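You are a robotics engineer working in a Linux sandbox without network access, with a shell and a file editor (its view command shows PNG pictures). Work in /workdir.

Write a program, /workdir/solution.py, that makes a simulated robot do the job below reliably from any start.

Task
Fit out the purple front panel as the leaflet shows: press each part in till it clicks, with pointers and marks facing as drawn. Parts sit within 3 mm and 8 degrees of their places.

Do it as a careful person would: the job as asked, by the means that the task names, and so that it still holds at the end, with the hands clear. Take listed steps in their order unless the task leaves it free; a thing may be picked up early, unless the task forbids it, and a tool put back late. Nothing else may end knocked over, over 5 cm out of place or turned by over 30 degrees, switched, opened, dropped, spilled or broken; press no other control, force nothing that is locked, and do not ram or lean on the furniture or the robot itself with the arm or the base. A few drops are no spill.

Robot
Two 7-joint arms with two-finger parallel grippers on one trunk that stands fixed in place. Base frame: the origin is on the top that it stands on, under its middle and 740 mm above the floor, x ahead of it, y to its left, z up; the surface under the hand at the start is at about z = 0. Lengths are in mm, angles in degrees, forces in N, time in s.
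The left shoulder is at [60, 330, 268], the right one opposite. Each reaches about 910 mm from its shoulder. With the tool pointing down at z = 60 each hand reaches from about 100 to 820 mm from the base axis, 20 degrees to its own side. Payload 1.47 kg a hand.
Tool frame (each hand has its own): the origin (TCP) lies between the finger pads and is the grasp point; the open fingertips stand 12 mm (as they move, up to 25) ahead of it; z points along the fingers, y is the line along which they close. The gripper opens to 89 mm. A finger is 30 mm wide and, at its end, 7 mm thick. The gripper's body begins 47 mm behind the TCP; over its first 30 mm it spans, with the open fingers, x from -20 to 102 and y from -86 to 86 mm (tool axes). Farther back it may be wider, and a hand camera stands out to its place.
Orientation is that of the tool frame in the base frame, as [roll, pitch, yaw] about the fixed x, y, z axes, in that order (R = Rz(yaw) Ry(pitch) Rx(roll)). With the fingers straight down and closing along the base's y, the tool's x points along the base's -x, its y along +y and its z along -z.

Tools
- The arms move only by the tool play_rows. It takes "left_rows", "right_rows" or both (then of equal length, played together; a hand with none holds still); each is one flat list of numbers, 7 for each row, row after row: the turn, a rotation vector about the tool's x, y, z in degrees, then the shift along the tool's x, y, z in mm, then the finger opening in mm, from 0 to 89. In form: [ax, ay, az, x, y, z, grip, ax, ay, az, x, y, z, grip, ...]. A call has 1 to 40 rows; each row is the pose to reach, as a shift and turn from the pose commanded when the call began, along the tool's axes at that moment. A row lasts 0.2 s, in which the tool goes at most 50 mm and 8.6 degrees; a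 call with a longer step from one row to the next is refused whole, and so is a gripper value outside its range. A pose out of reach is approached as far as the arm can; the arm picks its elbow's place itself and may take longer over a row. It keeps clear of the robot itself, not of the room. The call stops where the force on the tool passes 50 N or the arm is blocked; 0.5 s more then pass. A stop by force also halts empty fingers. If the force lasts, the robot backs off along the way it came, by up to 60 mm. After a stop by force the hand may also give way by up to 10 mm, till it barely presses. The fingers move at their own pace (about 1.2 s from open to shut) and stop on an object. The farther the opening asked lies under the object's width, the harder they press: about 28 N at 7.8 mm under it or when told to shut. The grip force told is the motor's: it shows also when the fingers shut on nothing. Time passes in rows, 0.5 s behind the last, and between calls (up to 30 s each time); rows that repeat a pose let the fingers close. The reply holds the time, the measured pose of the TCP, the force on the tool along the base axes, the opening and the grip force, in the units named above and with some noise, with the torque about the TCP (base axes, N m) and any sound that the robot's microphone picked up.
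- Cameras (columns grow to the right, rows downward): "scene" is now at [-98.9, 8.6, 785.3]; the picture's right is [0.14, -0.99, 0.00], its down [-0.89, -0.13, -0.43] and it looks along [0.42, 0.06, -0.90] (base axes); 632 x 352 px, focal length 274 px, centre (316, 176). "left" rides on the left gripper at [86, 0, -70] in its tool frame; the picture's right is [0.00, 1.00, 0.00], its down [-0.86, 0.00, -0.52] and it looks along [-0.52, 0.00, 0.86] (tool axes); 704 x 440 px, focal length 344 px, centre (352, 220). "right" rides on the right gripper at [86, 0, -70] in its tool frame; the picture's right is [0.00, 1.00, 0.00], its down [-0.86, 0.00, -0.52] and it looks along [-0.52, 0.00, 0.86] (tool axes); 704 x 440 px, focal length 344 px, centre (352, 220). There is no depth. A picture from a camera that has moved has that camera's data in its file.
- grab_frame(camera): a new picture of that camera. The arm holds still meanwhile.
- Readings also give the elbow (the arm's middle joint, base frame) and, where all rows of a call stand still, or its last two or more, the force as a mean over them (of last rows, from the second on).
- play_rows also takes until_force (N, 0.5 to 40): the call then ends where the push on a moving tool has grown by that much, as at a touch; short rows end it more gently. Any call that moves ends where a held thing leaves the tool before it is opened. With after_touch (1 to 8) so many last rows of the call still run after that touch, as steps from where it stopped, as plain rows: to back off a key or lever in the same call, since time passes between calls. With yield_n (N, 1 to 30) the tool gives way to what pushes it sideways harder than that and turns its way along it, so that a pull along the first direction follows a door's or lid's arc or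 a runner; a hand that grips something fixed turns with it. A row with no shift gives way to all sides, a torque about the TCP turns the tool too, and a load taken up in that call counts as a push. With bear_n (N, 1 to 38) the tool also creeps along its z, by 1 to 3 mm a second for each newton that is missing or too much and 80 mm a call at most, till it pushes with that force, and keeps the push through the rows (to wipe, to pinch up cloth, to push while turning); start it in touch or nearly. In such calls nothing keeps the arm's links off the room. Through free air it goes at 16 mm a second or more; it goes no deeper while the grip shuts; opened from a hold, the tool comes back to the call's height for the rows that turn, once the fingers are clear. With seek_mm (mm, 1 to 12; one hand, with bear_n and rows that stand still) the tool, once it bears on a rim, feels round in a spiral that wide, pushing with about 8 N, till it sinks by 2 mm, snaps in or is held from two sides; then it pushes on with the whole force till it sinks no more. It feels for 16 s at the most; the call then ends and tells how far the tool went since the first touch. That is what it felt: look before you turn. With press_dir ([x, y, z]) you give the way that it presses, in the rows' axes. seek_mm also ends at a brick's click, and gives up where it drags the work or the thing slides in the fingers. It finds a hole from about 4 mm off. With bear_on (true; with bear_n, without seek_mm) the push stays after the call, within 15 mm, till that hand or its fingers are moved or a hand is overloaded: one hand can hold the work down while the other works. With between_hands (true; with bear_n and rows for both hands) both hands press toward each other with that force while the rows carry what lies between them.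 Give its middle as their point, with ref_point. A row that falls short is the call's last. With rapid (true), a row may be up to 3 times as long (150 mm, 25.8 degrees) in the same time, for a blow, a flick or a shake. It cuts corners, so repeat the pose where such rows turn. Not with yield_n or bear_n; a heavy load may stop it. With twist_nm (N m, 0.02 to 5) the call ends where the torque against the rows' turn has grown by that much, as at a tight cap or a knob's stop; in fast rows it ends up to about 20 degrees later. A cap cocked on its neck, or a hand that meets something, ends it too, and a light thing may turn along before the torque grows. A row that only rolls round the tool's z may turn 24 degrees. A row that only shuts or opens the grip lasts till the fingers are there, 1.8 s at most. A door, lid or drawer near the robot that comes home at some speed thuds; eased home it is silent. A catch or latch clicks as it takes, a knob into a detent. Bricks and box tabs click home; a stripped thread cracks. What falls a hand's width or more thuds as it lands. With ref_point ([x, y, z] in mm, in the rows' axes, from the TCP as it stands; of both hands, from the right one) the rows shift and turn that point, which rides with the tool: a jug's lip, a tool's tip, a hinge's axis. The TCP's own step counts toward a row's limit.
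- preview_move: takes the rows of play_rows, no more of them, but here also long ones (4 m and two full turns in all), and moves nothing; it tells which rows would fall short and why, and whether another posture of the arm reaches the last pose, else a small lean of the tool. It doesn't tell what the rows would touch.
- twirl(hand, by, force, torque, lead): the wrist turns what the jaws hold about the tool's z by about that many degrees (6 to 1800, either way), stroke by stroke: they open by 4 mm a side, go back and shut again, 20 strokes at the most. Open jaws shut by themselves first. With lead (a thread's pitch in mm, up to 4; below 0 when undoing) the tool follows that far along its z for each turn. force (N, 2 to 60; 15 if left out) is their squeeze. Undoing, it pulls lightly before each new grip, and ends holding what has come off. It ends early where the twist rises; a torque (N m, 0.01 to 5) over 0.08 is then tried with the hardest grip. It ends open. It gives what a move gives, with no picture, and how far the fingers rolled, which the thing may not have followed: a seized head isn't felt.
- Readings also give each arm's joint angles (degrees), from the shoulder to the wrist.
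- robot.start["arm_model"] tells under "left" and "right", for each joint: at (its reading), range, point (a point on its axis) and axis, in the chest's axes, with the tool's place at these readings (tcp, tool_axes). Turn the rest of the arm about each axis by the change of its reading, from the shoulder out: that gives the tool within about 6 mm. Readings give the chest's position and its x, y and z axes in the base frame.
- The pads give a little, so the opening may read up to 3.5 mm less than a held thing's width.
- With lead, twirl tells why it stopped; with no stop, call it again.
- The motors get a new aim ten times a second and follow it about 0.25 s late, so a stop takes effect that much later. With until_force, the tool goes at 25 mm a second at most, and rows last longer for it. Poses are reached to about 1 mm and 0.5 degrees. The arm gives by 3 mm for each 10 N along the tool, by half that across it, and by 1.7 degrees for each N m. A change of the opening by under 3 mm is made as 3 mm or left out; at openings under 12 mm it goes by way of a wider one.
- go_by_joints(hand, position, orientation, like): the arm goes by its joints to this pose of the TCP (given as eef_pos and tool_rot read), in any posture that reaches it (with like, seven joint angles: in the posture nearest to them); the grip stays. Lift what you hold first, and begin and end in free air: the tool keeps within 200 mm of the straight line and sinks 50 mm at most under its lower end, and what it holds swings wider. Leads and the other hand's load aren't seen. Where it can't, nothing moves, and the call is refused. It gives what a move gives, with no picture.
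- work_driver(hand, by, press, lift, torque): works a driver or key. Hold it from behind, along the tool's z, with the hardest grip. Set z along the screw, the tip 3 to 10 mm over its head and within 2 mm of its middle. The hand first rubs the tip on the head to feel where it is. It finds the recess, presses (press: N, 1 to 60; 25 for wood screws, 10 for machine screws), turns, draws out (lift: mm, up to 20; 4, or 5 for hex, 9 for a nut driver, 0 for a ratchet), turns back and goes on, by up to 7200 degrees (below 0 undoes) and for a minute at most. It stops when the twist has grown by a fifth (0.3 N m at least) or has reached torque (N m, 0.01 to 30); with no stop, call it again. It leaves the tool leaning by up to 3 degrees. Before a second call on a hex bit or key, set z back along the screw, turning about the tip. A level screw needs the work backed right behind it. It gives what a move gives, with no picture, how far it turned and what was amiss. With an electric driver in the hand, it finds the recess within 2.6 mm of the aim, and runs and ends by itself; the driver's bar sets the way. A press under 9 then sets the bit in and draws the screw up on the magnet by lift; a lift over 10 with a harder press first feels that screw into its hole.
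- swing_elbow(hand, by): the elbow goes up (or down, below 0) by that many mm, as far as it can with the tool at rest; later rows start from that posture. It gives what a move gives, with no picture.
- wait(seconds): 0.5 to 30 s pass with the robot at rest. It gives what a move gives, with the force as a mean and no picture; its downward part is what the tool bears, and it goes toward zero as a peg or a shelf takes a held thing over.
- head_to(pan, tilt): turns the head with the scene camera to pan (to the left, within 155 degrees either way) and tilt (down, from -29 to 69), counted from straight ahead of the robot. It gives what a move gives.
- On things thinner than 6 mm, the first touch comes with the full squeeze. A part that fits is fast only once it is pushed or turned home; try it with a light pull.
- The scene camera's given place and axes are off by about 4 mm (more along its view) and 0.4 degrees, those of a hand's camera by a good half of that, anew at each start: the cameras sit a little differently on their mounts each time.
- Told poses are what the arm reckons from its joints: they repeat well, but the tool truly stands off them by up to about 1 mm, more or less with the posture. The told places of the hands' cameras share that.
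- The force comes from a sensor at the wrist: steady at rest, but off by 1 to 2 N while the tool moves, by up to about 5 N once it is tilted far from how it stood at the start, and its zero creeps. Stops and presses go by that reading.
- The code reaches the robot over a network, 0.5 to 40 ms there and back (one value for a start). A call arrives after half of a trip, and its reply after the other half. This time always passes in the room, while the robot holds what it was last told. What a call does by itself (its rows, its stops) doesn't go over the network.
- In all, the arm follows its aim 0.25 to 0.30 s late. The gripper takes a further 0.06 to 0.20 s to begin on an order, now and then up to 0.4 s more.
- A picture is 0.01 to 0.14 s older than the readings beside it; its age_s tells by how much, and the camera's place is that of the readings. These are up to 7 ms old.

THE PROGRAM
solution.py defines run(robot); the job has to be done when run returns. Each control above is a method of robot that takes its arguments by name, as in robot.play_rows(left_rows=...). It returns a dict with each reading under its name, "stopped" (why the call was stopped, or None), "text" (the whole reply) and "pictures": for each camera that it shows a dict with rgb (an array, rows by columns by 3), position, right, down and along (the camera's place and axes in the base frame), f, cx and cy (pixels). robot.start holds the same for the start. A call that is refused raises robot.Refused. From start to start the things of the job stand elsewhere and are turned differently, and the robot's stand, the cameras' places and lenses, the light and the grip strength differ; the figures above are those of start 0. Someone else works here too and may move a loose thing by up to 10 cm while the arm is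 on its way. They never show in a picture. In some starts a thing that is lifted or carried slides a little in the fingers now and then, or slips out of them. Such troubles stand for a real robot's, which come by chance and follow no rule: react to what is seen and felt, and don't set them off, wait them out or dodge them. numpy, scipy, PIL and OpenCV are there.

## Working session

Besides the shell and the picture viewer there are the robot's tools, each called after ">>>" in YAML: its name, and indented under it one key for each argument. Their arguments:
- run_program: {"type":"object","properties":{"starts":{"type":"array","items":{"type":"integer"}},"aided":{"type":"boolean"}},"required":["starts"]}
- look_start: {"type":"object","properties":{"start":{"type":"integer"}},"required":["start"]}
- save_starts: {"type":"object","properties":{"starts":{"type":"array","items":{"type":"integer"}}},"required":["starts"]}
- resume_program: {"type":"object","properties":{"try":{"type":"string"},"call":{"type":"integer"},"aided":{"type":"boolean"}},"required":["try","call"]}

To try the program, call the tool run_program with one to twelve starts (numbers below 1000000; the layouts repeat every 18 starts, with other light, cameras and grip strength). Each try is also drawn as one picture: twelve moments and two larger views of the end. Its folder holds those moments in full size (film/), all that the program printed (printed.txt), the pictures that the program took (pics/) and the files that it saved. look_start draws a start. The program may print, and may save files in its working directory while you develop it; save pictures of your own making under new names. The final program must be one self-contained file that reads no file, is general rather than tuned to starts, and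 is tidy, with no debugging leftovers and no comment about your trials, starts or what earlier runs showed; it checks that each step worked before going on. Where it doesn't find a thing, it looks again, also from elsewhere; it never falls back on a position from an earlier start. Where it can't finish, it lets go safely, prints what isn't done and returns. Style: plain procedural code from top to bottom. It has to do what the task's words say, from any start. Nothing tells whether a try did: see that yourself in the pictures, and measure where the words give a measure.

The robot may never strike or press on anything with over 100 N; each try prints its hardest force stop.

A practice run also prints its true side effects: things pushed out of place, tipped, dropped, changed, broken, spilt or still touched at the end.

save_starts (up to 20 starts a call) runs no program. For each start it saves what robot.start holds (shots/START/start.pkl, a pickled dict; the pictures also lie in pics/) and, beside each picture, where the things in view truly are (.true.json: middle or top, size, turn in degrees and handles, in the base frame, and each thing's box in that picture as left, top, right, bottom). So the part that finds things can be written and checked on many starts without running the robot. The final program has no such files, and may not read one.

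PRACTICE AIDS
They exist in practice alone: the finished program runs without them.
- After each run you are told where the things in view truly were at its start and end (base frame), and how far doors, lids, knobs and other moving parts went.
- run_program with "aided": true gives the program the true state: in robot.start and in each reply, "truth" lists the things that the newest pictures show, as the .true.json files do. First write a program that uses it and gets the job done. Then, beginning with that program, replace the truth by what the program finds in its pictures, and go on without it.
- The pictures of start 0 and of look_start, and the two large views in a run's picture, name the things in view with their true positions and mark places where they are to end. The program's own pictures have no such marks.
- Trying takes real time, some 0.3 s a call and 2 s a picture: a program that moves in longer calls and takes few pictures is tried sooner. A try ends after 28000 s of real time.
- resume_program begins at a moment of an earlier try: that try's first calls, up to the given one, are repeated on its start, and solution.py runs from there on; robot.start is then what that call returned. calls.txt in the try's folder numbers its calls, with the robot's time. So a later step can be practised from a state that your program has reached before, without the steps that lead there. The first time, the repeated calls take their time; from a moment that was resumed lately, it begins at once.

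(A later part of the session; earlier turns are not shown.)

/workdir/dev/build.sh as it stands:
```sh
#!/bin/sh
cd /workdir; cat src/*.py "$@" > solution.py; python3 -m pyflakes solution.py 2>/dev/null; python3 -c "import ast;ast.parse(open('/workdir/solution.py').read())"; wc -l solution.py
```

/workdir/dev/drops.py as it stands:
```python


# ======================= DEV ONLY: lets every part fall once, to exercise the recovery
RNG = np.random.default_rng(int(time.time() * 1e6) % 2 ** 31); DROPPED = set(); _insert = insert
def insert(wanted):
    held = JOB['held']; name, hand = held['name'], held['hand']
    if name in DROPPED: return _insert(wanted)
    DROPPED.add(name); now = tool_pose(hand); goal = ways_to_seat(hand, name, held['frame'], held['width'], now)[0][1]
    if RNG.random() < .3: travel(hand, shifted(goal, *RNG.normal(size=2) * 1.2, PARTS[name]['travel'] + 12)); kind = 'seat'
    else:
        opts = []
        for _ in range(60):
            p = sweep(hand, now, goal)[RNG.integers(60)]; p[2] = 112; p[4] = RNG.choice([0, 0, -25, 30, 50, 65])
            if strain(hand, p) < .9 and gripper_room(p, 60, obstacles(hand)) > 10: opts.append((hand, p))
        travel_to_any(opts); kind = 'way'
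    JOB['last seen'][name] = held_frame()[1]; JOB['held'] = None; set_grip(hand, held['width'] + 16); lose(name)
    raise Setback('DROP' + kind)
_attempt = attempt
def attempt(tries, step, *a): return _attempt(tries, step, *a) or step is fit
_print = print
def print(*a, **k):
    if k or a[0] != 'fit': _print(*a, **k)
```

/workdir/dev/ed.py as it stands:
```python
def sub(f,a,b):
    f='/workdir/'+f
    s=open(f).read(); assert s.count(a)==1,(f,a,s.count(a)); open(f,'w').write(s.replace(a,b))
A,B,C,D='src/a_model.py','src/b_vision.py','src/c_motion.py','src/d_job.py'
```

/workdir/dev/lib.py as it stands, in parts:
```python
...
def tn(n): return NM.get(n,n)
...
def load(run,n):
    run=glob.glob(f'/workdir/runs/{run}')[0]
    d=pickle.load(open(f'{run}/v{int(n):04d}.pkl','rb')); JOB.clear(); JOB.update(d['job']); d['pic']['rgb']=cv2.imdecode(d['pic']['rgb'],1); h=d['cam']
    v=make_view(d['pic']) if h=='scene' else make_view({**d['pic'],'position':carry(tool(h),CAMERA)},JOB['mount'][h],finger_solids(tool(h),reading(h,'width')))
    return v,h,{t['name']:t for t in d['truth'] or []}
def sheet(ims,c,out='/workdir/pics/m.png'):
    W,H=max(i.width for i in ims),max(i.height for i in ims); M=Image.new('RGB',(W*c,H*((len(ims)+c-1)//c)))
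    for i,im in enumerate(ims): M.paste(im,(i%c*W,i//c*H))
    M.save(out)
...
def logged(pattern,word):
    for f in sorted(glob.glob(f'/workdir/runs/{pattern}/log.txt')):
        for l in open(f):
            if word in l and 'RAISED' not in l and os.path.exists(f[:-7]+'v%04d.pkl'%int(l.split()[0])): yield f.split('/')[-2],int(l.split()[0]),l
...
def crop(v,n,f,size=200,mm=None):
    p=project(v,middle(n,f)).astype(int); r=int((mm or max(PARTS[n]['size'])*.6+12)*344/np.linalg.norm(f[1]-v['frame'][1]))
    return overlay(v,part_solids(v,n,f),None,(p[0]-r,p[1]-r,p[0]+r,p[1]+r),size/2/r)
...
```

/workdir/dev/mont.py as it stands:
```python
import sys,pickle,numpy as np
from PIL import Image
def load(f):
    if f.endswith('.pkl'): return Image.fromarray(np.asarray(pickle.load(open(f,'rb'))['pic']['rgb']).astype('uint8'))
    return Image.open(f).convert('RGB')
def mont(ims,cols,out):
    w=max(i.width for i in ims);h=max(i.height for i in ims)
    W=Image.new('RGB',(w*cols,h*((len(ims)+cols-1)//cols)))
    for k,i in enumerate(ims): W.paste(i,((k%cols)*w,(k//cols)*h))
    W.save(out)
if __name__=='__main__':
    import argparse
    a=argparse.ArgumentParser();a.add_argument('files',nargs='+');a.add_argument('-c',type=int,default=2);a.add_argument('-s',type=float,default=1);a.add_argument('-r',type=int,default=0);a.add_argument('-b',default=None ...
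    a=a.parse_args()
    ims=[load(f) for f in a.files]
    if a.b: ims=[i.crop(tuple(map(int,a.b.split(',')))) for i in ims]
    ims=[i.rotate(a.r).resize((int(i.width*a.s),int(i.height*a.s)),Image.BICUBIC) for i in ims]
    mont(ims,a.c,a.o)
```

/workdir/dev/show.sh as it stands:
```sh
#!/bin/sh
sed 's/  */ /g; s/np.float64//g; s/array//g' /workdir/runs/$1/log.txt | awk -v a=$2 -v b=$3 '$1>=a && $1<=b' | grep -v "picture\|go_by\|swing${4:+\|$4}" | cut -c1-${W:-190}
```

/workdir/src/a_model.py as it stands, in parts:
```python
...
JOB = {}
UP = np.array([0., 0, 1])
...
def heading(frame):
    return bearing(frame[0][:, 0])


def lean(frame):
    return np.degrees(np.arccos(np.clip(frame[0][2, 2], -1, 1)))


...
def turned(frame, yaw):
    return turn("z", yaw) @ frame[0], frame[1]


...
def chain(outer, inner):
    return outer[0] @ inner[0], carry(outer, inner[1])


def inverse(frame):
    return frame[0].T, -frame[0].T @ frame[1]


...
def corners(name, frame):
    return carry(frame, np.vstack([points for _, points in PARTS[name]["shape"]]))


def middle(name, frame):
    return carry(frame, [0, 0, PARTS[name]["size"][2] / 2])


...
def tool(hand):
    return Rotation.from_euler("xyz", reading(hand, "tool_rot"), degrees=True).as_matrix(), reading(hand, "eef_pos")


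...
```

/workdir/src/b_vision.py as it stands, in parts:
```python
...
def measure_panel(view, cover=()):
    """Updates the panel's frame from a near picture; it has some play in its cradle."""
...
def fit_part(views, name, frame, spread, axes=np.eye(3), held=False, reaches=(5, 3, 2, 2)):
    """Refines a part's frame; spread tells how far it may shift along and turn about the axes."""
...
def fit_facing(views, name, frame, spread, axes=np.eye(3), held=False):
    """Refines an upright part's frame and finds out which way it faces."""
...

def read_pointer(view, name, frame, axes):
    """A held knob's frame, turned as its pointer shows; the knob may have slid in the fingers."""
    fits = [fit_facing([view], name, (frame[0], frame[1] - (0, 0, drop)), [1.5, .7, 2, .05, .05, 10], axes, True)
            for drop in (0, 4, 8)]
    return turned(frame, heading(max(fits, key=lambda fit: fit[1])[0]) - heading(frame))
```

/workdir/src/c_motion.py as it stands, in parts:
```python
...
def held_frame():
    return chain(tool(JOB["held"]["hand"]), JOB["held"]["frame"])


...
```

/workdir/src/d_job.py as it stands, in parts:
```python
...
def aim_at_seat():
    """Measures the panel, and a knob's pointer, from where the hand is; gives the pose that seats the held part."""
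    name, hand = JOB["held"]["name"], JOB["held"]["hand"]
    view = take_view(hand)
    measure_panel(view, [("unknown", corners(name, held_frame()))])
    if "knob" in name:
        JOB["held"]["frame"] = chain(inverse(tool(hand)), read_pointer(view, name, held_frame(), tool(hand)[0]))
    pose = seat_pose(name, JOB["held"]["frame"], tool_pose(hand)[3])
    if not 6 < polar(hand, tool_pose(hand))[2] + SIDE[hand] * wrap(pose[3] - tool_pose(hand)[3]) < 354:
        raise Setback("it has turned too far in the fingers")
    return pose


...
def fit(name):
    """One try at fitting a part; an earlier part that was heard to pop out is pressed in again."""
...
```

View /workdir/pics/m.png

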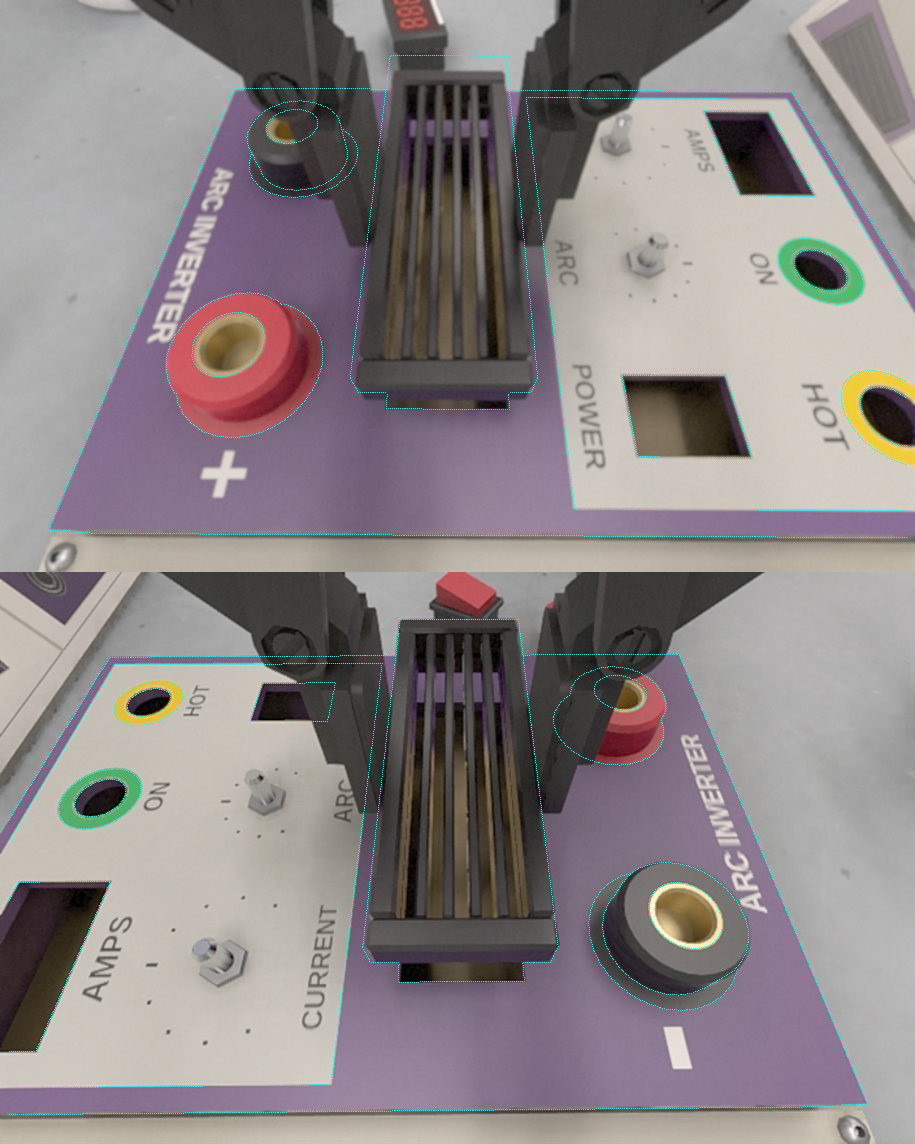

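```bash
cd /workdir/dev; cat > t37.py <<'E'
from lib import *
import re
def refit(view,name,frame,axes):
    q0=fit_part([view],name,frame,[.3,.3,.3,.05,.3,.3],axes,True,(2,))[1]
    fits=[fit_part([view],name,(frame[0],frame[1]-(0,0,d)),[.7,.3,2,.05,4,.3],axes,True,(7,4,3,2,2)) for d in (0,3,6,9)]
    return q0,max(fits,key=lambda f:f[1])
n=0;R=[]
for run,c,l in logged(sys.argv[1],'aim_at_seat'):
    v,h,T=load(run,c); name=JOB['held']['name']; t=T.get(tn(name))
    if not t: continue
    H=held_frame(); axes=tool(h)[0]; measure_panel(v,[("unknown", corners(name, H))])
    if H[1][2]<48: continue
    e=(t['centre']-middle(name,H))@axes; q0,(f,q)=refit(v,name,H,axes); m=(middle(name,f)-middle(name,H))@axes; n+=1
    if e[2]>1.8 or t.get('tilt',0)>2 or q-q0>.08: print(run[:3],run[9:],c,name,'true',e.round(1),t.get('tilt',0),'meas',m.round(1),round(lean(f)),'q %.2f %.2f'%(q0,q))
    else: R.append([*m,lean(f),q-q0,q0])
print(n,np.percentile(R,[0,5,50,95,100],axis=0))
E
python3 t37.py '0[12][468]*'
```

```text
014 3 54 red socket true [0.1 0.4 0.1] 1 meas [ 0.7  0.  -0.7] 2 q 0.57 0.66
014 3 82 black socket true [0.4 0.2 0.7] 0 meas [-0.3 -0.1  0.1] 3 q 0.71 0.92
014 3 212 amp meter true [ 1.4  0.1 -0.1] 1 meas [ 0.8 -0.2 -1.4] 6 q 0.77 0.97
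014 3 308 small knob true [-0.3 -0.5  0.1] 1 meas [-0.8 -0.1  0.8] 3 q 0.57 0.73
014 4 86 black socket true [0.5 0.2 0.3] 1 meas [-0.7  0.   0.5] 2 q 0.68 0.83
014 4 302 red cap true [-1.8 -0.6 -0.3] 1 meas [-0.7  0.2  0.6] 2 q 0.74 0.85
014 5 54 red socket true [ 1.4  0.1 -0.7] 0 meas [ 0.6 -0.1 -0.2] 2 q 0.60 0.73
014 5 83 black socket true [-0.5  0.4 -0.7] 0 meas [-0.5 -0.  -0.1] 2 q 0.66 0.77
014 5 122 vent grille true [0.  0.2 0.2] 1 meas [-0.5 -0.   1.1] 1 q 0.68 0.78
014 6 52 red socket true [ 0.9  0.4 -0.3] 0 meas [ 0.5  0.1 -0.2] 2 q 0.69 0.81
014 6 83 black socket true [-0.5 -0.3 -0.6] 1 meas [-0.8  0.  -0.2] 2 q 0.64 0.73
014 7 55 red socket true [ 0.5 -0.2 -0.2] 0 meas [ 0.2 -0.1 -0.1] 1 q 0.67 0.77
014 7 77 black socket true [ 1.  -0.2 -0.4] 1 meas [-0.2  0.1 -0. ] 2 q 0.72 0.81
014 7 188 amp meter true [ 0.4 -0.5  1.9] 0 meas [ 0.7 -0.   0.4] 4 q 0.88 0.97
014 7 217 yellow lamp true [0.9 0.2 2.7] 0 meas [0.5 0.1 1.9] 3 q 0.38 0.60
014 8 92 black socket true [ 1.   0.3 -0.4] 1 meas [-0.6  0.1 -0.4] 3 q 0.67 0.75
014 8 347 red cap true [ 1.6 -0.1 -0.3] 0 meas [ 0.4 -0.  -0.4] 3 q 0.53 0.66
016 10 103 black socket true [ 0.4 -0.1  0.2] 1 meas [-0.3 -0.1  0.2] 3 q 0.65 0.75
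016 10 230 yellow lamp true [ 0.9 -0.1  0.3] 0 meas [0.1 0.  0.4] 3 q 0.49 0.57
016 11 58 red socket true [-2.2 -0.2 -0.3] 0 meas [-0.1 -0.1 -0.8] 1 q 0.68 0.76
016 12 78 black socket true [ 0.1  0.3 -0.3] 0 meas [-0.5 -0.   0.4] 2 q 0.72 0.87
016 13 56 red socket true [ 0.5  0.6 -0.2] 0 meas [ 0.3 -0.1 -0.4] 2 q 0.63 0.73
016 13 85 black socket true [ 0.3 -0.4 -0.4] 1 meas [-0.4  0.1  0.2] 2 q 0.69 0.85
016 14 53 red socket true [ 0.7  0.5 -0.1] 0 meas [ 0.1 -0.1  0.1] 1 q 0.65 0.78
016 14 76 black socket true [ 0.6  0.4 -0. ] 0 meas [-0.7 -0.   0.7] 3 q 0.63 0.82
016 14 182 amp meter true [ 0.6 -0.7  0.6] 0 meas [ 0.8  0.1 -0.9] 3 q 0.79 0.93
016 15 80 red socket true [-0.5  1.1  0.3] 0 meas [ 0.5  0.  -0.5] 2 q 0.60 0.73
016 16 60 red socket true [ 0.4 -0.2 -0.5] 1 meas [ 0.8 -0.1 -0.9] 1 q 0.60 0.74
016 16 86 black socket true [ 0.6  0.2 -0.1] 1 meas [-0.2 -0.  -0.3] 3 q 0.69 0.78
016 17 56 red socket true [-0.   0.1 -0.4] 1 meas [-0.   0.   0.3] 2 q 0.70 0.80
016 18 84 black socket true [0.4 0.4 0.7] 0 meas [-0.5 -0.1  0.3] 3 q 0.62 0.78
016 18 140 rocker switch true [ 0.4 -0.3  3.3] 0 meas [ 1.1 -0.1  1.3] 0 q 0.33 0.66
016 18 174 amp meter true [ 1.5  0.1 -0.4] 0 meas [ 0.8 -0.1 -1.3] 3 q 0.81 0.94
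016 9 56 red socket true [ 0.8  2.  -0.1] 0 meas [ 0.4 -0.1 -0.4] 2 q 0.64 0.75
016 9 82 black socket true [1.3 0.2 0.5] 0 meas [-0.1  0.1  0. ] 3 q 0.60 0.75
016 9 185 amp meter true [ 0.8  0.7 -0.2] 1 meas [ 0.7 -0.3 -1. ] 3 q 0.85 0.95
016 9 331 red cap true [76.9 92.3 64.4] 90 meas [ 0.6 -0.  12. ] 1 q 0.00 0.12
018 19 80 red socket true [ 0.5 -0.3  0.1] 0 meas [ 0.2 -0.1 -0.5] 2 q 0.63 0.73
018 19 466 yellow lamp true [0.3 0.1 1.8] 1 meas [0.4 0.  0.7] 1 q 0.61 0.64
018 20 101 red socket true [ 0.4  0.9 -0. ] 0 meas [ 0.6 -0.  -0.4] 2 q 0.64 0.73
018 21 166 red socket true [1.1 0.  0.5] 0 meas [ 0.3  0.1 -0.2] 1 q 0.67 0.77
018 21 249 black socket true [0.2 0.3 0.1] 0 meas [-0.1  0.1 -0.3] 2 q 0.69 0.77
018 21 1140 red cap true [  7.5   2.1 -10.6] 70 meas [-0.6  0.2 -0.8] 1 q 0.23 0.30
018 22 126 red socket true [0.3 0.1 0.1] 0 meas [-0.3  0.   0.5] 2 q 0.63 0.73
018 22 208 black socket true [ 0.4 -0.2  0.6] 0 meas [-0.3 -0.1  0.4] 2 q 0.65 0.77
018 22 463 amp meter true [0.6 1.  3.8] 0 meas [0.7 0.5 2.5] 6 q 0.08 0.93
026 101 56 red socket true [ 0.7 -0.1 -0. ] 0 meas [ 0.5  0.  -0.1] 1 q 0.64 0.73
026 101 81 black socket true [ 0.9 -0.6 -0. ] 1 meas [-0.4  0.   0.1] 2 q 0.69 0.79
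026 101 288 small knob true [ 0.2 -0.   0. ] 0 meas [-0.8 -0.1  0.7] 3 q 0.65 0.83
026 107 79 black socket true [ 0.1 -0.6 -0.1] 0 meas [-0.4  0.   0.3] 2 q 0.68 0.81
026 23 83 black socket true [ 0.8 -0.5 -0.1] 0 meas [-0.2  0.2  0. ] 3 q 0.67 0.79
026 23 123 vent grille true [-0.4 -0.2  5.1] 1 meas [-0.  -0.   5.2] 1 q 0.06 0.71
026 23 148 vent grille true [0.7 0.1 6. ] 1 meas [ 0.1 -0.1  4.5] 1 q 0.15 0.80
026 35 55 red socket true [ 0.1 -0.1  0.3] 0 meas [ 0.4  0.1 -0.1] 2 q 0.67 0.75
026 35 79 black socket true [-0.   0.1 -0. ] 0 meas [-0.7  0.1  1. ] 2 q 0.66 0.79
026 35 129 vent grille true [-0.2  0.2  5.4] 0 meas [ 0.1 -0.   5.2] 0 q 0.11 0.58
026 35 216 rocker switch true [ 1.6 -0.2  2.5] 0 meas [ 0.9 -0.1  2. ] 1 q 0.41 0.96
258 [[-1.41 -0.31 -1.18  0.04 -0.14  0.36]
 [-0.66 -0.2  -0.8   0.19 -0.01  0.53]
 [ 0.04 -0.    0.05  0.85  0.02  0.76]
 [ 0.69  0.17  1.05  3.06  0.07  0.96]
 [ 1.06  0.31  1.73  4.58  0.08  0.99]]
```

```bash
cd /workdir/dev && cat > u.py <<'E'
from ed import *
s=open('/workdir/'+B).read()
s=s[:s.index('def read_pointer')]+'''def refit_held(view, name, frame, axes):
    """A held part's frame anew: it may have slid down in the fingers, and a knob's pointer shows best from here."""
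    fitter = fit_facing if "knob" in name else fit_part
    fits = [fitter([view], name, (frame[0], frame[1] - drop * UP), [1.5, .7, 2, .05, .05, 10], axes, True)
            for drop in (0, 4, 8)]
    seen, quality = max(fits, key=lambda fit: fit[1])
    drop = frame[1][2] - seen[1][2]
    if drop > 1.5 and quality > .5:
        frame = frame[0], frame[1] - drop * UP
    return turned(frame, heading(seen) - heading(frame)) if "knob" in name else frame


'''
open('/workdir/'+B,'w').write(s)
sub(D,'''    """Measures the panel, and a knob's pointer, from where the hand is; gives the pose that seats the held part."""''','''    """Measures the held part and the panel from where the hand is; gives the pose that seats the part."""''')
sub(D,'''    measure_panel(view, [("unknown", corners(name, held_frame()))])
    if "knob" in name:
        JOB["held"]["frame"] = chain(inverse(tool(hand)), read_pointer(view, name, held_frame(), tool(hand)[0]))
''','''    JOB["held"]["frame"] = chain(inverse(tool(hand)), refit_held(view, name, held_frame(), tool(hand)[0]))
    measure_panel(view, [("unknown", corners(name, held_frame()))])
''')
E
python3 u.py; cat > t38.py <<'E'
from lib import *
n=0
for run,c,l in logged(sys.argv[1],'aim_at_seat'):
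    v,h,T=load(run,c); name=JOB['held']['name']; t=T.get(tn(name))
    if not t: continue
    H=held_frame(); axes=tool(h)[0]; e=(t['centre']-middle(name,H))@axes; f=refit_held(v,name,H,axes); m=H[1][2]-f[1][2]; n+=1
    if e[2]>1.5 or m>0: print(run[:3],run[9:],c,name,'z',round(H[1][2]),'true',e.round(1),'meas',round(m,1))
print(n)
E
python3 t38.py '0[12][468]*'
```

```text
014 3 312 small knob z 41 true [-0.4 -0.3 -0.2] meas 3.0
014 4 205 yellow lamp z 53 true [-1.5  0.4  1. ] meas 1.6
014 4 250 small knob z 64 true [-0.9  0.2 -0.5] meas 1.6
014 4 256 small knob z 40 true [-1.8  0.8 -1. ] meas 1.5
014 4 302 red cap z 65 true [-1.8 -0.6 -0.3] meas 1.5
014 5 54 red socket z 52 true [ 1.4  0.1 -0.7] meas 1.6
014 6 278 small knob z 41 true [ 0.2  0.6 -0.4] meas 3.5
014 6 353 black cap z 67 true [ 0.8 -0.  -0.3] meas 1.9
014 7 55 red socket z 51 true [ 0.5 -0.2 -0.2] meas 1.7
014 7 188 amp meter z 51 true [ 0.4 -0.5  1.9] meas 0.0
014 7 217 yellow lamp z 53 true [0.9 0.2 2.7] meas 0.0
016 10 81 red socket z 52 true [0.4 0.3 0.1] meas 2.0
016 10 103 black socket z 52 true [ 0.4 -0.1  0.2] meas 1.6
016 12 330 black cap z 65 true [ 0.2 -0.5  0.3] meas 2.0
016 13 56 red socket z 52 true [ 0.5  0.6 -0.2] meas 1.7
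016 14 53 red socket z 52 true [ 0.7  0.5 -0.1] meas 1.5
016 15 80 red socket z 52 true [-0.5  1.1  0.3] meas 2.0
016 16 342 black cap z 65 true [ 0.1 -0.3  0. ] meas 2.3
016 17 56 red socket z 53 true [-0.   0.1 -0.4] meas 1.7
016 18 140 rocker switch z 51 true [ 0.4 -0.3  3.3] meas 0.0
016 9 56 red socket z 52 true [ 0.8  2.  -0.1] meas 1.6
016 9 331 red cap z 65 true [76.9 92.3 64.4] meas 0.0
018 19 80 red socket z 53 true [ 0.5 -0.3  0.1] meas 2.1
018 19 466 yellow lamp z 53 true [0.3 0.1 1.8] meas 0.0
018 19 650 small knob z 41 true [-0.   1.  -0.5] meas 2.1
018 20 101 red socket z 51 true [ 0.4  0.9 -0. ] meas 1.5
018 21 166 red socket z 52 true [1.1 0.  0.5] meas 1.6
018 21 1401 black cap z 66 true [-0.1  0.4 -0.5] meas 2.1
018 22 126 red socket z 51 true [0.3 0.1 0.1] meas 2.6
018 22 208 black socket z 50 true [ 0.4 -0.2  0.6] meas 1.8
018 22 463 amp meter z 52 true [0.6 1.  3.8] meas 2.2
026 101 56 red socket z 52 true [ 0.7 -0.1 -0. ] meas 2.1
026 101 288 small knob z 66 true [ 0.2 -0.   0. ] meas 2.6
026 23 123 vent grille z 51 true [-0.4 -0.2  5.1] meas 4.9
026 23 148 vent grille z 53 true [0.7 0.1 6. ] meas 5.5
026 35 55 red socket z 53 true [ 0.1 -0.1  0.3] meas 1.8
026 35 79 black socket z 52 true [-0.   0.1 -0. ] meas 1.6
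026 35 129 vent grille z 52 true [-0.2  0.2  5.4] meas 5.2
026 35 216 rocker switch z 52 true [ 1.6 -0.2  2.5] meas 2.1
302
```

```bash
cd /workdir/dev && cat > u.py <<'E'
from ed import *
s=open('/workdir/'+B).read()
s=s[:s.index('def refit_held')]+'''def refit_held(view, name, frame, axes):
    """A held part's frame anew: it may have slid down in the fingers, and a knob's pointer shows best from here."""
    def best_fit(fitter, spread, drops):
        fits = [fitter([view], name, (frame[0], frame[1] - drop * UP), spread, axes, True) for drop in drops]
        return max(fits, key=lambda fit: fit[1])

    _, unmoved = best_fit(fit_part, [.1, .3, .05, .05, .05, .5], [0])
    seen, quality = best_fit(fit_part, [.1, .3, 2, .05, .05, .5], [2, 5, 8])
    if quality > max(.4, unmoved + .12):
        frame = frame[0], np.r_[frame[1][:2], seen[1][2]]
    if "knob" in name:
        seen, _ = best_fit(fit_facing, [1.5, .7, 2, .05, .05, 10], [0, 3])
        frame = turned(frame, heading(seen) - heading(frame))
    return frame


'''
open('/workdir/'+B,'w').write(s)
E
python3 u.py; sed -i "s/^    if e\[2\]>1.5 or m>0/    if 'knob' in name and abs(wrap(heading(f)-t['yaw']-90))>2: print('   KNOB',run,c,round(wrap(heading(f)-t['yaw']-90),1))\n    if e[2]>1.5 or m!=0/" t38.py; python3 t38.py '0[12][468]*'
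```

```text
014 3 54 red socket z 53 true [0.1 0.4 0.1] meas 0.8
014 7 188 amp meter z 51 true [ 0.4 -0.5  1.9] meas 1.3
014 7 217 yellow lamp z 53 true [0.9 0.2 2.7] meas 2.2
016 10 260 green lamp z 53 true [0.7 0.4 0.6] meas 1.0
   KNOB 016_start10 284 -2.7
   KNOB 016_start10 289 -4.0
016 11 160 rocker switch z 52 true [ 1.3  0.7 -0.9] meas -0.7
016 15 109 black socket z 52 true [ 0.8 -0.4 -0.4] meas 0.9
016 17 107 black socket z 52 true [ 0.4 -0.4  0.4] meas 0.7
016 18 140 rocker switch z 51 true [ 0.4 -0.3  3.3] meas 2.4
016 9 331 red cap z 65 true [76.9 92.3 64.4] meas 0.0
018 19 466 yellow lamp z 53 true [0.3 0.1 1.8] meas 1.0
018 22 463 amp meter z 52 true [0.6 1.  3.8] meas 3.5
026 23 123 vent grille z 51 true [-0.4 -0.2  5.1] meas 4.5
026 23 148 vent grille z 53 true [0.7 0.1 6. ] meas 5.3
026 35 129 vent grille z 52 true [-0.2  0.2  5.4] meas 5.3
026 35 216 rocker switch z 52 true [ 1.6 -0.2  2.5] meas 2.7
026 35 244 amp meter z 52 true [0.3 0.2 0.4] meas 0.7
302
```

```bash
cd /workdir/dev; W=170 ./show.sh 016_start10 275 296 "find_parts\|measure_panel" | head -20; python3 - <<'E'
from lib import *
ims=[]
for c in (284,289):
    v,h,T=load('016_start10',c); name=JOB['held']['name']; t=T[tn(name)]; H=held_frame(); axes=tool(h)[0]
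    print(name,t['yaw']+90,t.get('tilt'),round(heading(H),1))
    for d in (0,3,6):
        f,q=fit_facing([v],name,(H[0],H[1]-d*UP),[1.5,.7,2,.05,.05,10],axes,True); print(d,(f[1]-H[1])@axes,round(heading(f),1),round(q,2))
    f,q=fit_facing([v],name,H,[1.5,.7,2,.05,.05,10],axes,True)
    ims.append(crop(v,name,f,420,18))
sheet(ims,2)
E
```

```text
 276 388.0 track_part small knob [ 360.6 -208.6 0. ] h128.7 l0
 278 390.7 play_ r 9 {'until_force': 4} [ 360.8 -208.6 29.4 75.1 0. ] F [-0.4 -0.2 0.8] w 35.5 
 280 392.1 pick_up small knob True [ 361.1 -208.2 0. ] h125.8 l0 in hand [-0.3 -0.1 29.3] w 20.0 27.8
 283 400.0 travel right [379.4 -0.2 94.1 -50.6 0.2] q [ 9. 12. 37. 130. -10. 41. -76.]
 284 400.0 aim_at_seat [380.7 -0.9 69. -50.1 0. ] panel [344.9 4.9 38.2] h-0.2 l0 part [379.5 -0.4 64.8] h-0.7 l0
 288 405.5 play_ r 12 {'until_force': 4} [381. -0.8 70.3 -50.1 -0.3] F [-0.2 -0.5 1.1] w 20.0 TOUCH 
 289 405.5 aim_at_seat [381.1 -0.4 68.7 -49.2 0. ] panel [345.2 5.3 37.9] h-0.1 l0 part [381.1 -1.3 41. ] h-1.0 l0
 290 406.6 play_ r 1 [380.9 -1.2 70. -50. 0. ] F [-0.7 0.2 7.2] w 20.0 
 291 407.3 play_ r 1 [381. -1.2 68.7 -49.9 0.1] F [-1.1 -0.4 12.8] w 19.5 snap 
 292 408.1 play_ r 1 [381. -1.3 68.7 -49.8 0.1] F [0. 1.9 0.2] w 19.5 
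 292 408.1 push
 294 410.0 fit small knob DONE real 642
 294 410.0 plan_grips large knob 316 [{'cost': (9.169282911122838), 'hand': 'left', 'pose': ([347.4, 160.7, 28.6, 195. , 0. ]), 'width': 31.0, 'opening': 47.0, 'end': (0.
 296 416.3 travel right [ 129.3 -698.5 318.7 -180.2 0.1] q [-55. -22. -20. 122. -8. 78. -72.]
small knob 2.0 2 0.1
0 [ 0.22  0.24 -0.17] -0.7 0.65
3 [ 0.11  0.23 -0.06] -0.7 0.64
6 [-0.29  0.78  6.21] -2.9 0.05
small knob 3.0 1 -0.2
0 [ 0.43  0.2  -0.22] -1.0 0.66
3 [ 0.4  0.2 -0.2] -1.0 0.65
6 [-1.91  0.29  6.26] -34.1 0.2
```

View /workdir/pics/m.png

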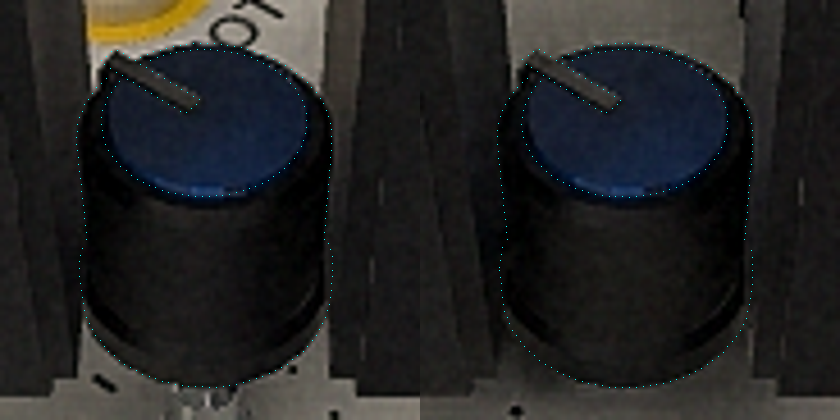

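```bash
cd /workdir; dev/build.sh dev/debug.py dev/drops.py
```

```text
1701 solution.py
```

>>> run_program:
  starts: [24,25,26,27]
  aided: true

```text
start 24: the program ran to its end; ended at 1375 s after 1035 calls; force stops 0; side effects: panel knob small on the floor; picture: runs/027_start24/film.png
truly, at the start (base frame, mm): black cable socket middle [310.0, 142.0, 16.0], turned -147.0 degrees; black dust cap middle [360.0, 367.0, 10.0], turned -108.0 degrees; red cable socket middle [317.0, -325.0, 16.0], turned 147.0 degrees; red dust cap middle [235.0, -278.0, 10.0], turned 101.0 degrees; green pilot lamp middle [260.0, -163.0, 14.0], turned -130.0 degrees; yellow pilot lamp middle [240.0, -207.0, 14.0], turned 49.0 degrees; large knob middle [446.0, -137.0, 9.0], turned -57.0 degrees; small knob middle [148.0, 46.0, 9.0], turned -67.0 degrees; rocker switch middle [428.0, -203.0, 15.0], turned -116.0 degrees; amp meter middle [125.0, 195.0, 12.0], turned -101.0 degrees; vent grille middle [367.0, 227.0, 8.0], turned 17.0 degrees; front panel middle [345.0, 5.0, 30.0], turned -90.0 degrees; leaflet middle [629.0, -13.0, 133.0], turned -89.0 degrees
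truly, at the end (base frame, mm): black cable socket middle [266.0, 46.0, 36.0], turned -166.0 degrees; black dust cap middle [267.0, 45.0, 53.0], turned -157.0 degrees; red cable socket middle [266.0, -34.0, 36.0], turned -120.0 degrees; red dust cap middle [266.0, -34.0, 53.0], turned 109.0 degrees; large knob middle [381.0, 52.0, 50.0], turned -90.0 degrees; rocker switch middle [381.0, -48.0, 37.0], turned -90.0 degrees; amp meter middle [433.0, 50.0, 36.0], turned -90.0 degrees; vent grille middle [320.0, 5.0, 39.0], turned -90.0 degrees
Not fitted: small knob

start 25: the program ran to its end; ended at 1381 s after 1049 calls; force stops 0; side effects: none; picture: runs/027_start25/film.png
truly, at the start (base frame, mm): black cable socket middle [171.0, 91.0, 16.0], turned 137.0 degrees; black dust cap middle [192.0, 250.0, 10.0], turned -81.0 degrees; red cable socket middle [348.0, -317.0, 16.0], turned -120.0 degrees; red dust cap middle [427.0, -183.0, 10.0], turned 66.0 degrees; green pilot lamp middle [362.0, -180.0, 14.0], turned 94.0 degrees; yellow pilot lamp middle [147.0, -141.0, 14.0], turned 153.0 degrees; large knob middle [364.0, 218.0, 9.0], turned 136.0 degrees; small knob middle [260.0, -299.0, 9.0], turned -173.0 degrees; rocker switch middle [309.0, -197.0, 15.0], turned 111.0 degrees; amp meter middle [80.0, 159.0, 12.0], turned -172.0 degrees; vent grille middle [459.0, 225.0, 8.0], turned 101.0 degrees; leaflet middle [619.0, 6.0, 133.0], turned -87.0 degrees; front panel middle [345.0, 5.0, 30.0], turned -90.0 degrees
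truly, at the end (base frame, mm): black cable socket middle [265.0, 45.0, 36.0], turned -53.0 degrees; black dust cap middle [265.0, 45.0, 53.0], turned -105.0 degrees; red cable socket middle [266.0, -35.0, 36.0], turned 10.0 degrees; red dust cap middle [266.0, -35.0, 53.0], turned 71.0 degrees; yellow pilot lamp middle [435.0, -48.0, 38.0], turned 118.0 degrees; large knob middle [380.0, 52.0, 50.0], turned -90.0 degrees; small knob middle [381.0, -1.0, 50.0], turned -90.0 degrees; rocker switch middle [381.0, -48.0, 37.0], turned -90.0 degrees; amp meter middle [432.0, 50.0, 36.0], turned -90.0 degrees; vent grille middle [319.0, 5.0, 39.0], turned 90.0 degrees
All parts have clicked into their places.

start 26: the program ran to its end; ended at 1539 s after 1165 calls; force stops 0; side effects: none; picture: runs/027_start26/film.png
truly, at the start (base frame, mm): black cable socket middle [213.0, 164.0, 16.0], turned -75.0 degrees; black dust cap middle [194.0, 333.0, 10.0], turned 128.0 degrees; red cable socket middle [189.0, -287.0, 16.0], turned -18.0 degrees; red dust cap middle [92.0, -191.0, 10.0], turned -84.0 degrees; large knob middle [328.0, 331.0, 9.0], turned -89.0 degrees; small knob middle [338.0, -133.0, 9.0], turned -79.0 degrees; rocker switch middle [392.0, 119.0, 15.0], turned -86.0 degrees; amp meter middle [17.0, 218.0, 12.0], turned -62.0 degrees; vent grille middle [310.0, 208.0, 8.0], turned 57.0 degrees; leaflet middle [521.0, -14.0, 133.0], turned -90.0 degrees; front panel middle [245.0, 5.0, 30.0], turned -90.0 degrees
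truly, at the end (base frame, mm): black cable socket middle [166.0, 45.0, 36.0], turned -75.0 degrees; black dust cap middle [166.0, 45.0, 53.0], turned -137.0 degrees; red cable socket middle [166.0, -36.0, 36.0], turned 37.0 degrees; red dust cap middle [165.0, -36.0, 53.0], turned -49.0 degrees; large knob middle [281.0, 52.0, 50.0], turned -90.0 degrees; small knob middle [281.0, -1.0, 50.0], turned -90.0 degrees; rocker switch middle [281.0, -48.0, 37.0], turned -90.0 degrees; amp meter middle [333.0, 50.0, 36.0], turned -90.0 degrees; vent grille middle [220.0, 5.0, 39.0], turned 90.0 degrees; finned heatsink middle [215.0, 825.0, 33.0], turned -90.0 degrees; thermal switch middle [230.0, 550.0, 10.0], turned -90.0 degrees
All parts have clicked into their places.

start 27: the program ran to its end; ended at 1376 s after 1057 calls; force stops 0; side effects: none; picture: runs/027_start27/film.png
truly, at the start (base frame, mm): black cable socket middle [460.0, 151.0, 16.0], turned -90.0 degrees; red cable socket middle [476.0, -262.0, 16.0], turned 74.0 degrees; red dust cap middle [424.0, -161.0, 10.0], turned -24.0 degrees; yellow pilot lamp middle [400.0, -224.0, 14.0], turned 104.0 degrees; large knob middle [397.0, 225.0, 9.0], turned -54.0 degrees; small knob middle [548.0, -238.0, 9.0], turned -21.0 degrees; rocker switch middle [295.0, -176.0, 15.0], turned -110.0 degrees; amp meter middle [177.0, 312.0, 12.0], turned -97.0 degrees; vent grille middle [393.0, 349.0, 8.0], turned -51.0 degrees; front panel middle [345.0, 5.0, 30.0], turned -90.0 degrees; leaflet middle [617.0, 11.0, 133.0], turned -92.0 degrees; thermal switch middle [330.0, 550.0, 10.0], turned -90.0 degrees; terminal boot middle [255.0, 545.0, 14.0], turned -10.0 degrees
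truly, at the end (base frame, mm): black dust cap middle [266.0, 45.0, 54.0], turned 172.0 degrees; red cable socket middle [266.0, -35.0, 36.0], turned 116.0 degrees; red dust cap middle [266.0, -35.0, 53.0], turned 11.0 degrees; green pilot lamp middle [435.0, -4.0, 38.0], turned -144.0 degrees; yellow pilot lamp middle [435.0, -49.0, 38.0], turned 170.0 degrees; large knob middle [381.0, 51.0, 50.0], turned -90.0 degrees; small knob middle [381.0, -2.0, 50.0], turned -89.0 degrees; rocker switch middle [381.0, -49.0, 37.0], turned -90.0 degrees; amp meter middle [433.0, 49.0, 36.0], turned -90.0 degrees; vent grille middle [320.0, 4.0, 39.0], turned -90.0 degrees
All parts have clicked into their places.
```

```bash
cd /workdir; python3 dev/summ.py '027*'; grep -h "blocked" runs/027*/log.txt | cut -c1-200
```

```text
027_start24 RS:Ds@55,l46,re,l1,g16 BS:Ds@135,l2,t14 VG:Dw@176,l2,t21 RS:Dw@239,l83,re,l1,t13 AM:re,Dw@356,l81,re,l1,t20 YL:Dw@440,l98,re,l1,Sg15 GL:Dw@528,l91,re,l1,Sg15 LK:Dw@607,!thudNone,SEEMED@678,it is nowhere to be seen') @775,Dw@792,l180,re,l89,re,l0,g16 RC:ppppppppre,Dw@943,l0,g13 BC:Dw@998,l1,g7 
027_start25 RS:Dw@52,l72,re,l0,g16 BS:Dw@130,l71,re,l2,g18 VG:Dw@212,l23,re,l2,t21 RS:Dw@301,l83,MET@329,l82,re,l1,St13 AM:Ds@421,l14,re,l1,t17 YL:Ds@511,l96,re,l97,re,l1,g17 GL:Dw@625,l97,re,l1,Sg11 SK:Dw@702,l1,g17 LK:moved@752,l1,Dw@781,l0,g16 RC:Dw@836,l90,re,l88,re,l0,g6 BC:moved@936,l5,re,Dw@980,l90,re,l1,g14 
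027_start26 RS:re,Dw@69,l0,g11 BS:Dw@118,l1,Sg12 VG:Dw@174,l173,re,None,SEEMED@221,l179,re,None,SEEMED@263,l180,re,l94,NOCLOSE@324,l2,t19 RS:Dw@387,l0,t18 AM:re,Ds@462,l21,re,l1,t19 YL:Ds@564,l64,re,l0,g18 GL:Dw@658,l98,re,l96,re,l0,g15 SK:Dw@772,l14,re,l1,g14 LK:Dw@857,l0,g14 RC:re,Ds@929,l11,re,l2,g11 BC:re,Dw@1027,l89,MET@1053,l89,re,l90,re,l0,g12 
027_start27 RS:Dw@53,l1,g12 BS:Ds@107,l44,re,l1,g11 VG:Dw@194,l3,t22 RS:Dw@254,l84,re,l1,St16 AM:re,Dw@362,l80,re,l80,re,l0,St22 YL:Ds@494,l95,re,l1,g15 GL:Dw@574,l179,re,l97,re,l0,Sg1 SK:re,Dw@712,l88,re,l1,g17 LK:!thudDw@797,l179,re,l89,re,l1,g18 RC:Dw@912,l89,re,l91,re,l1,g13 BC:Dw@1016,l4,g10 
```

```bash
cd /workdir; dev/build.sh; grep -c "DEV ONLY\|truth" solution.py; awk 'length>120' solution.py; cp solution.py dev/final_v2.py
```

```text
1632 solution.py
0
```

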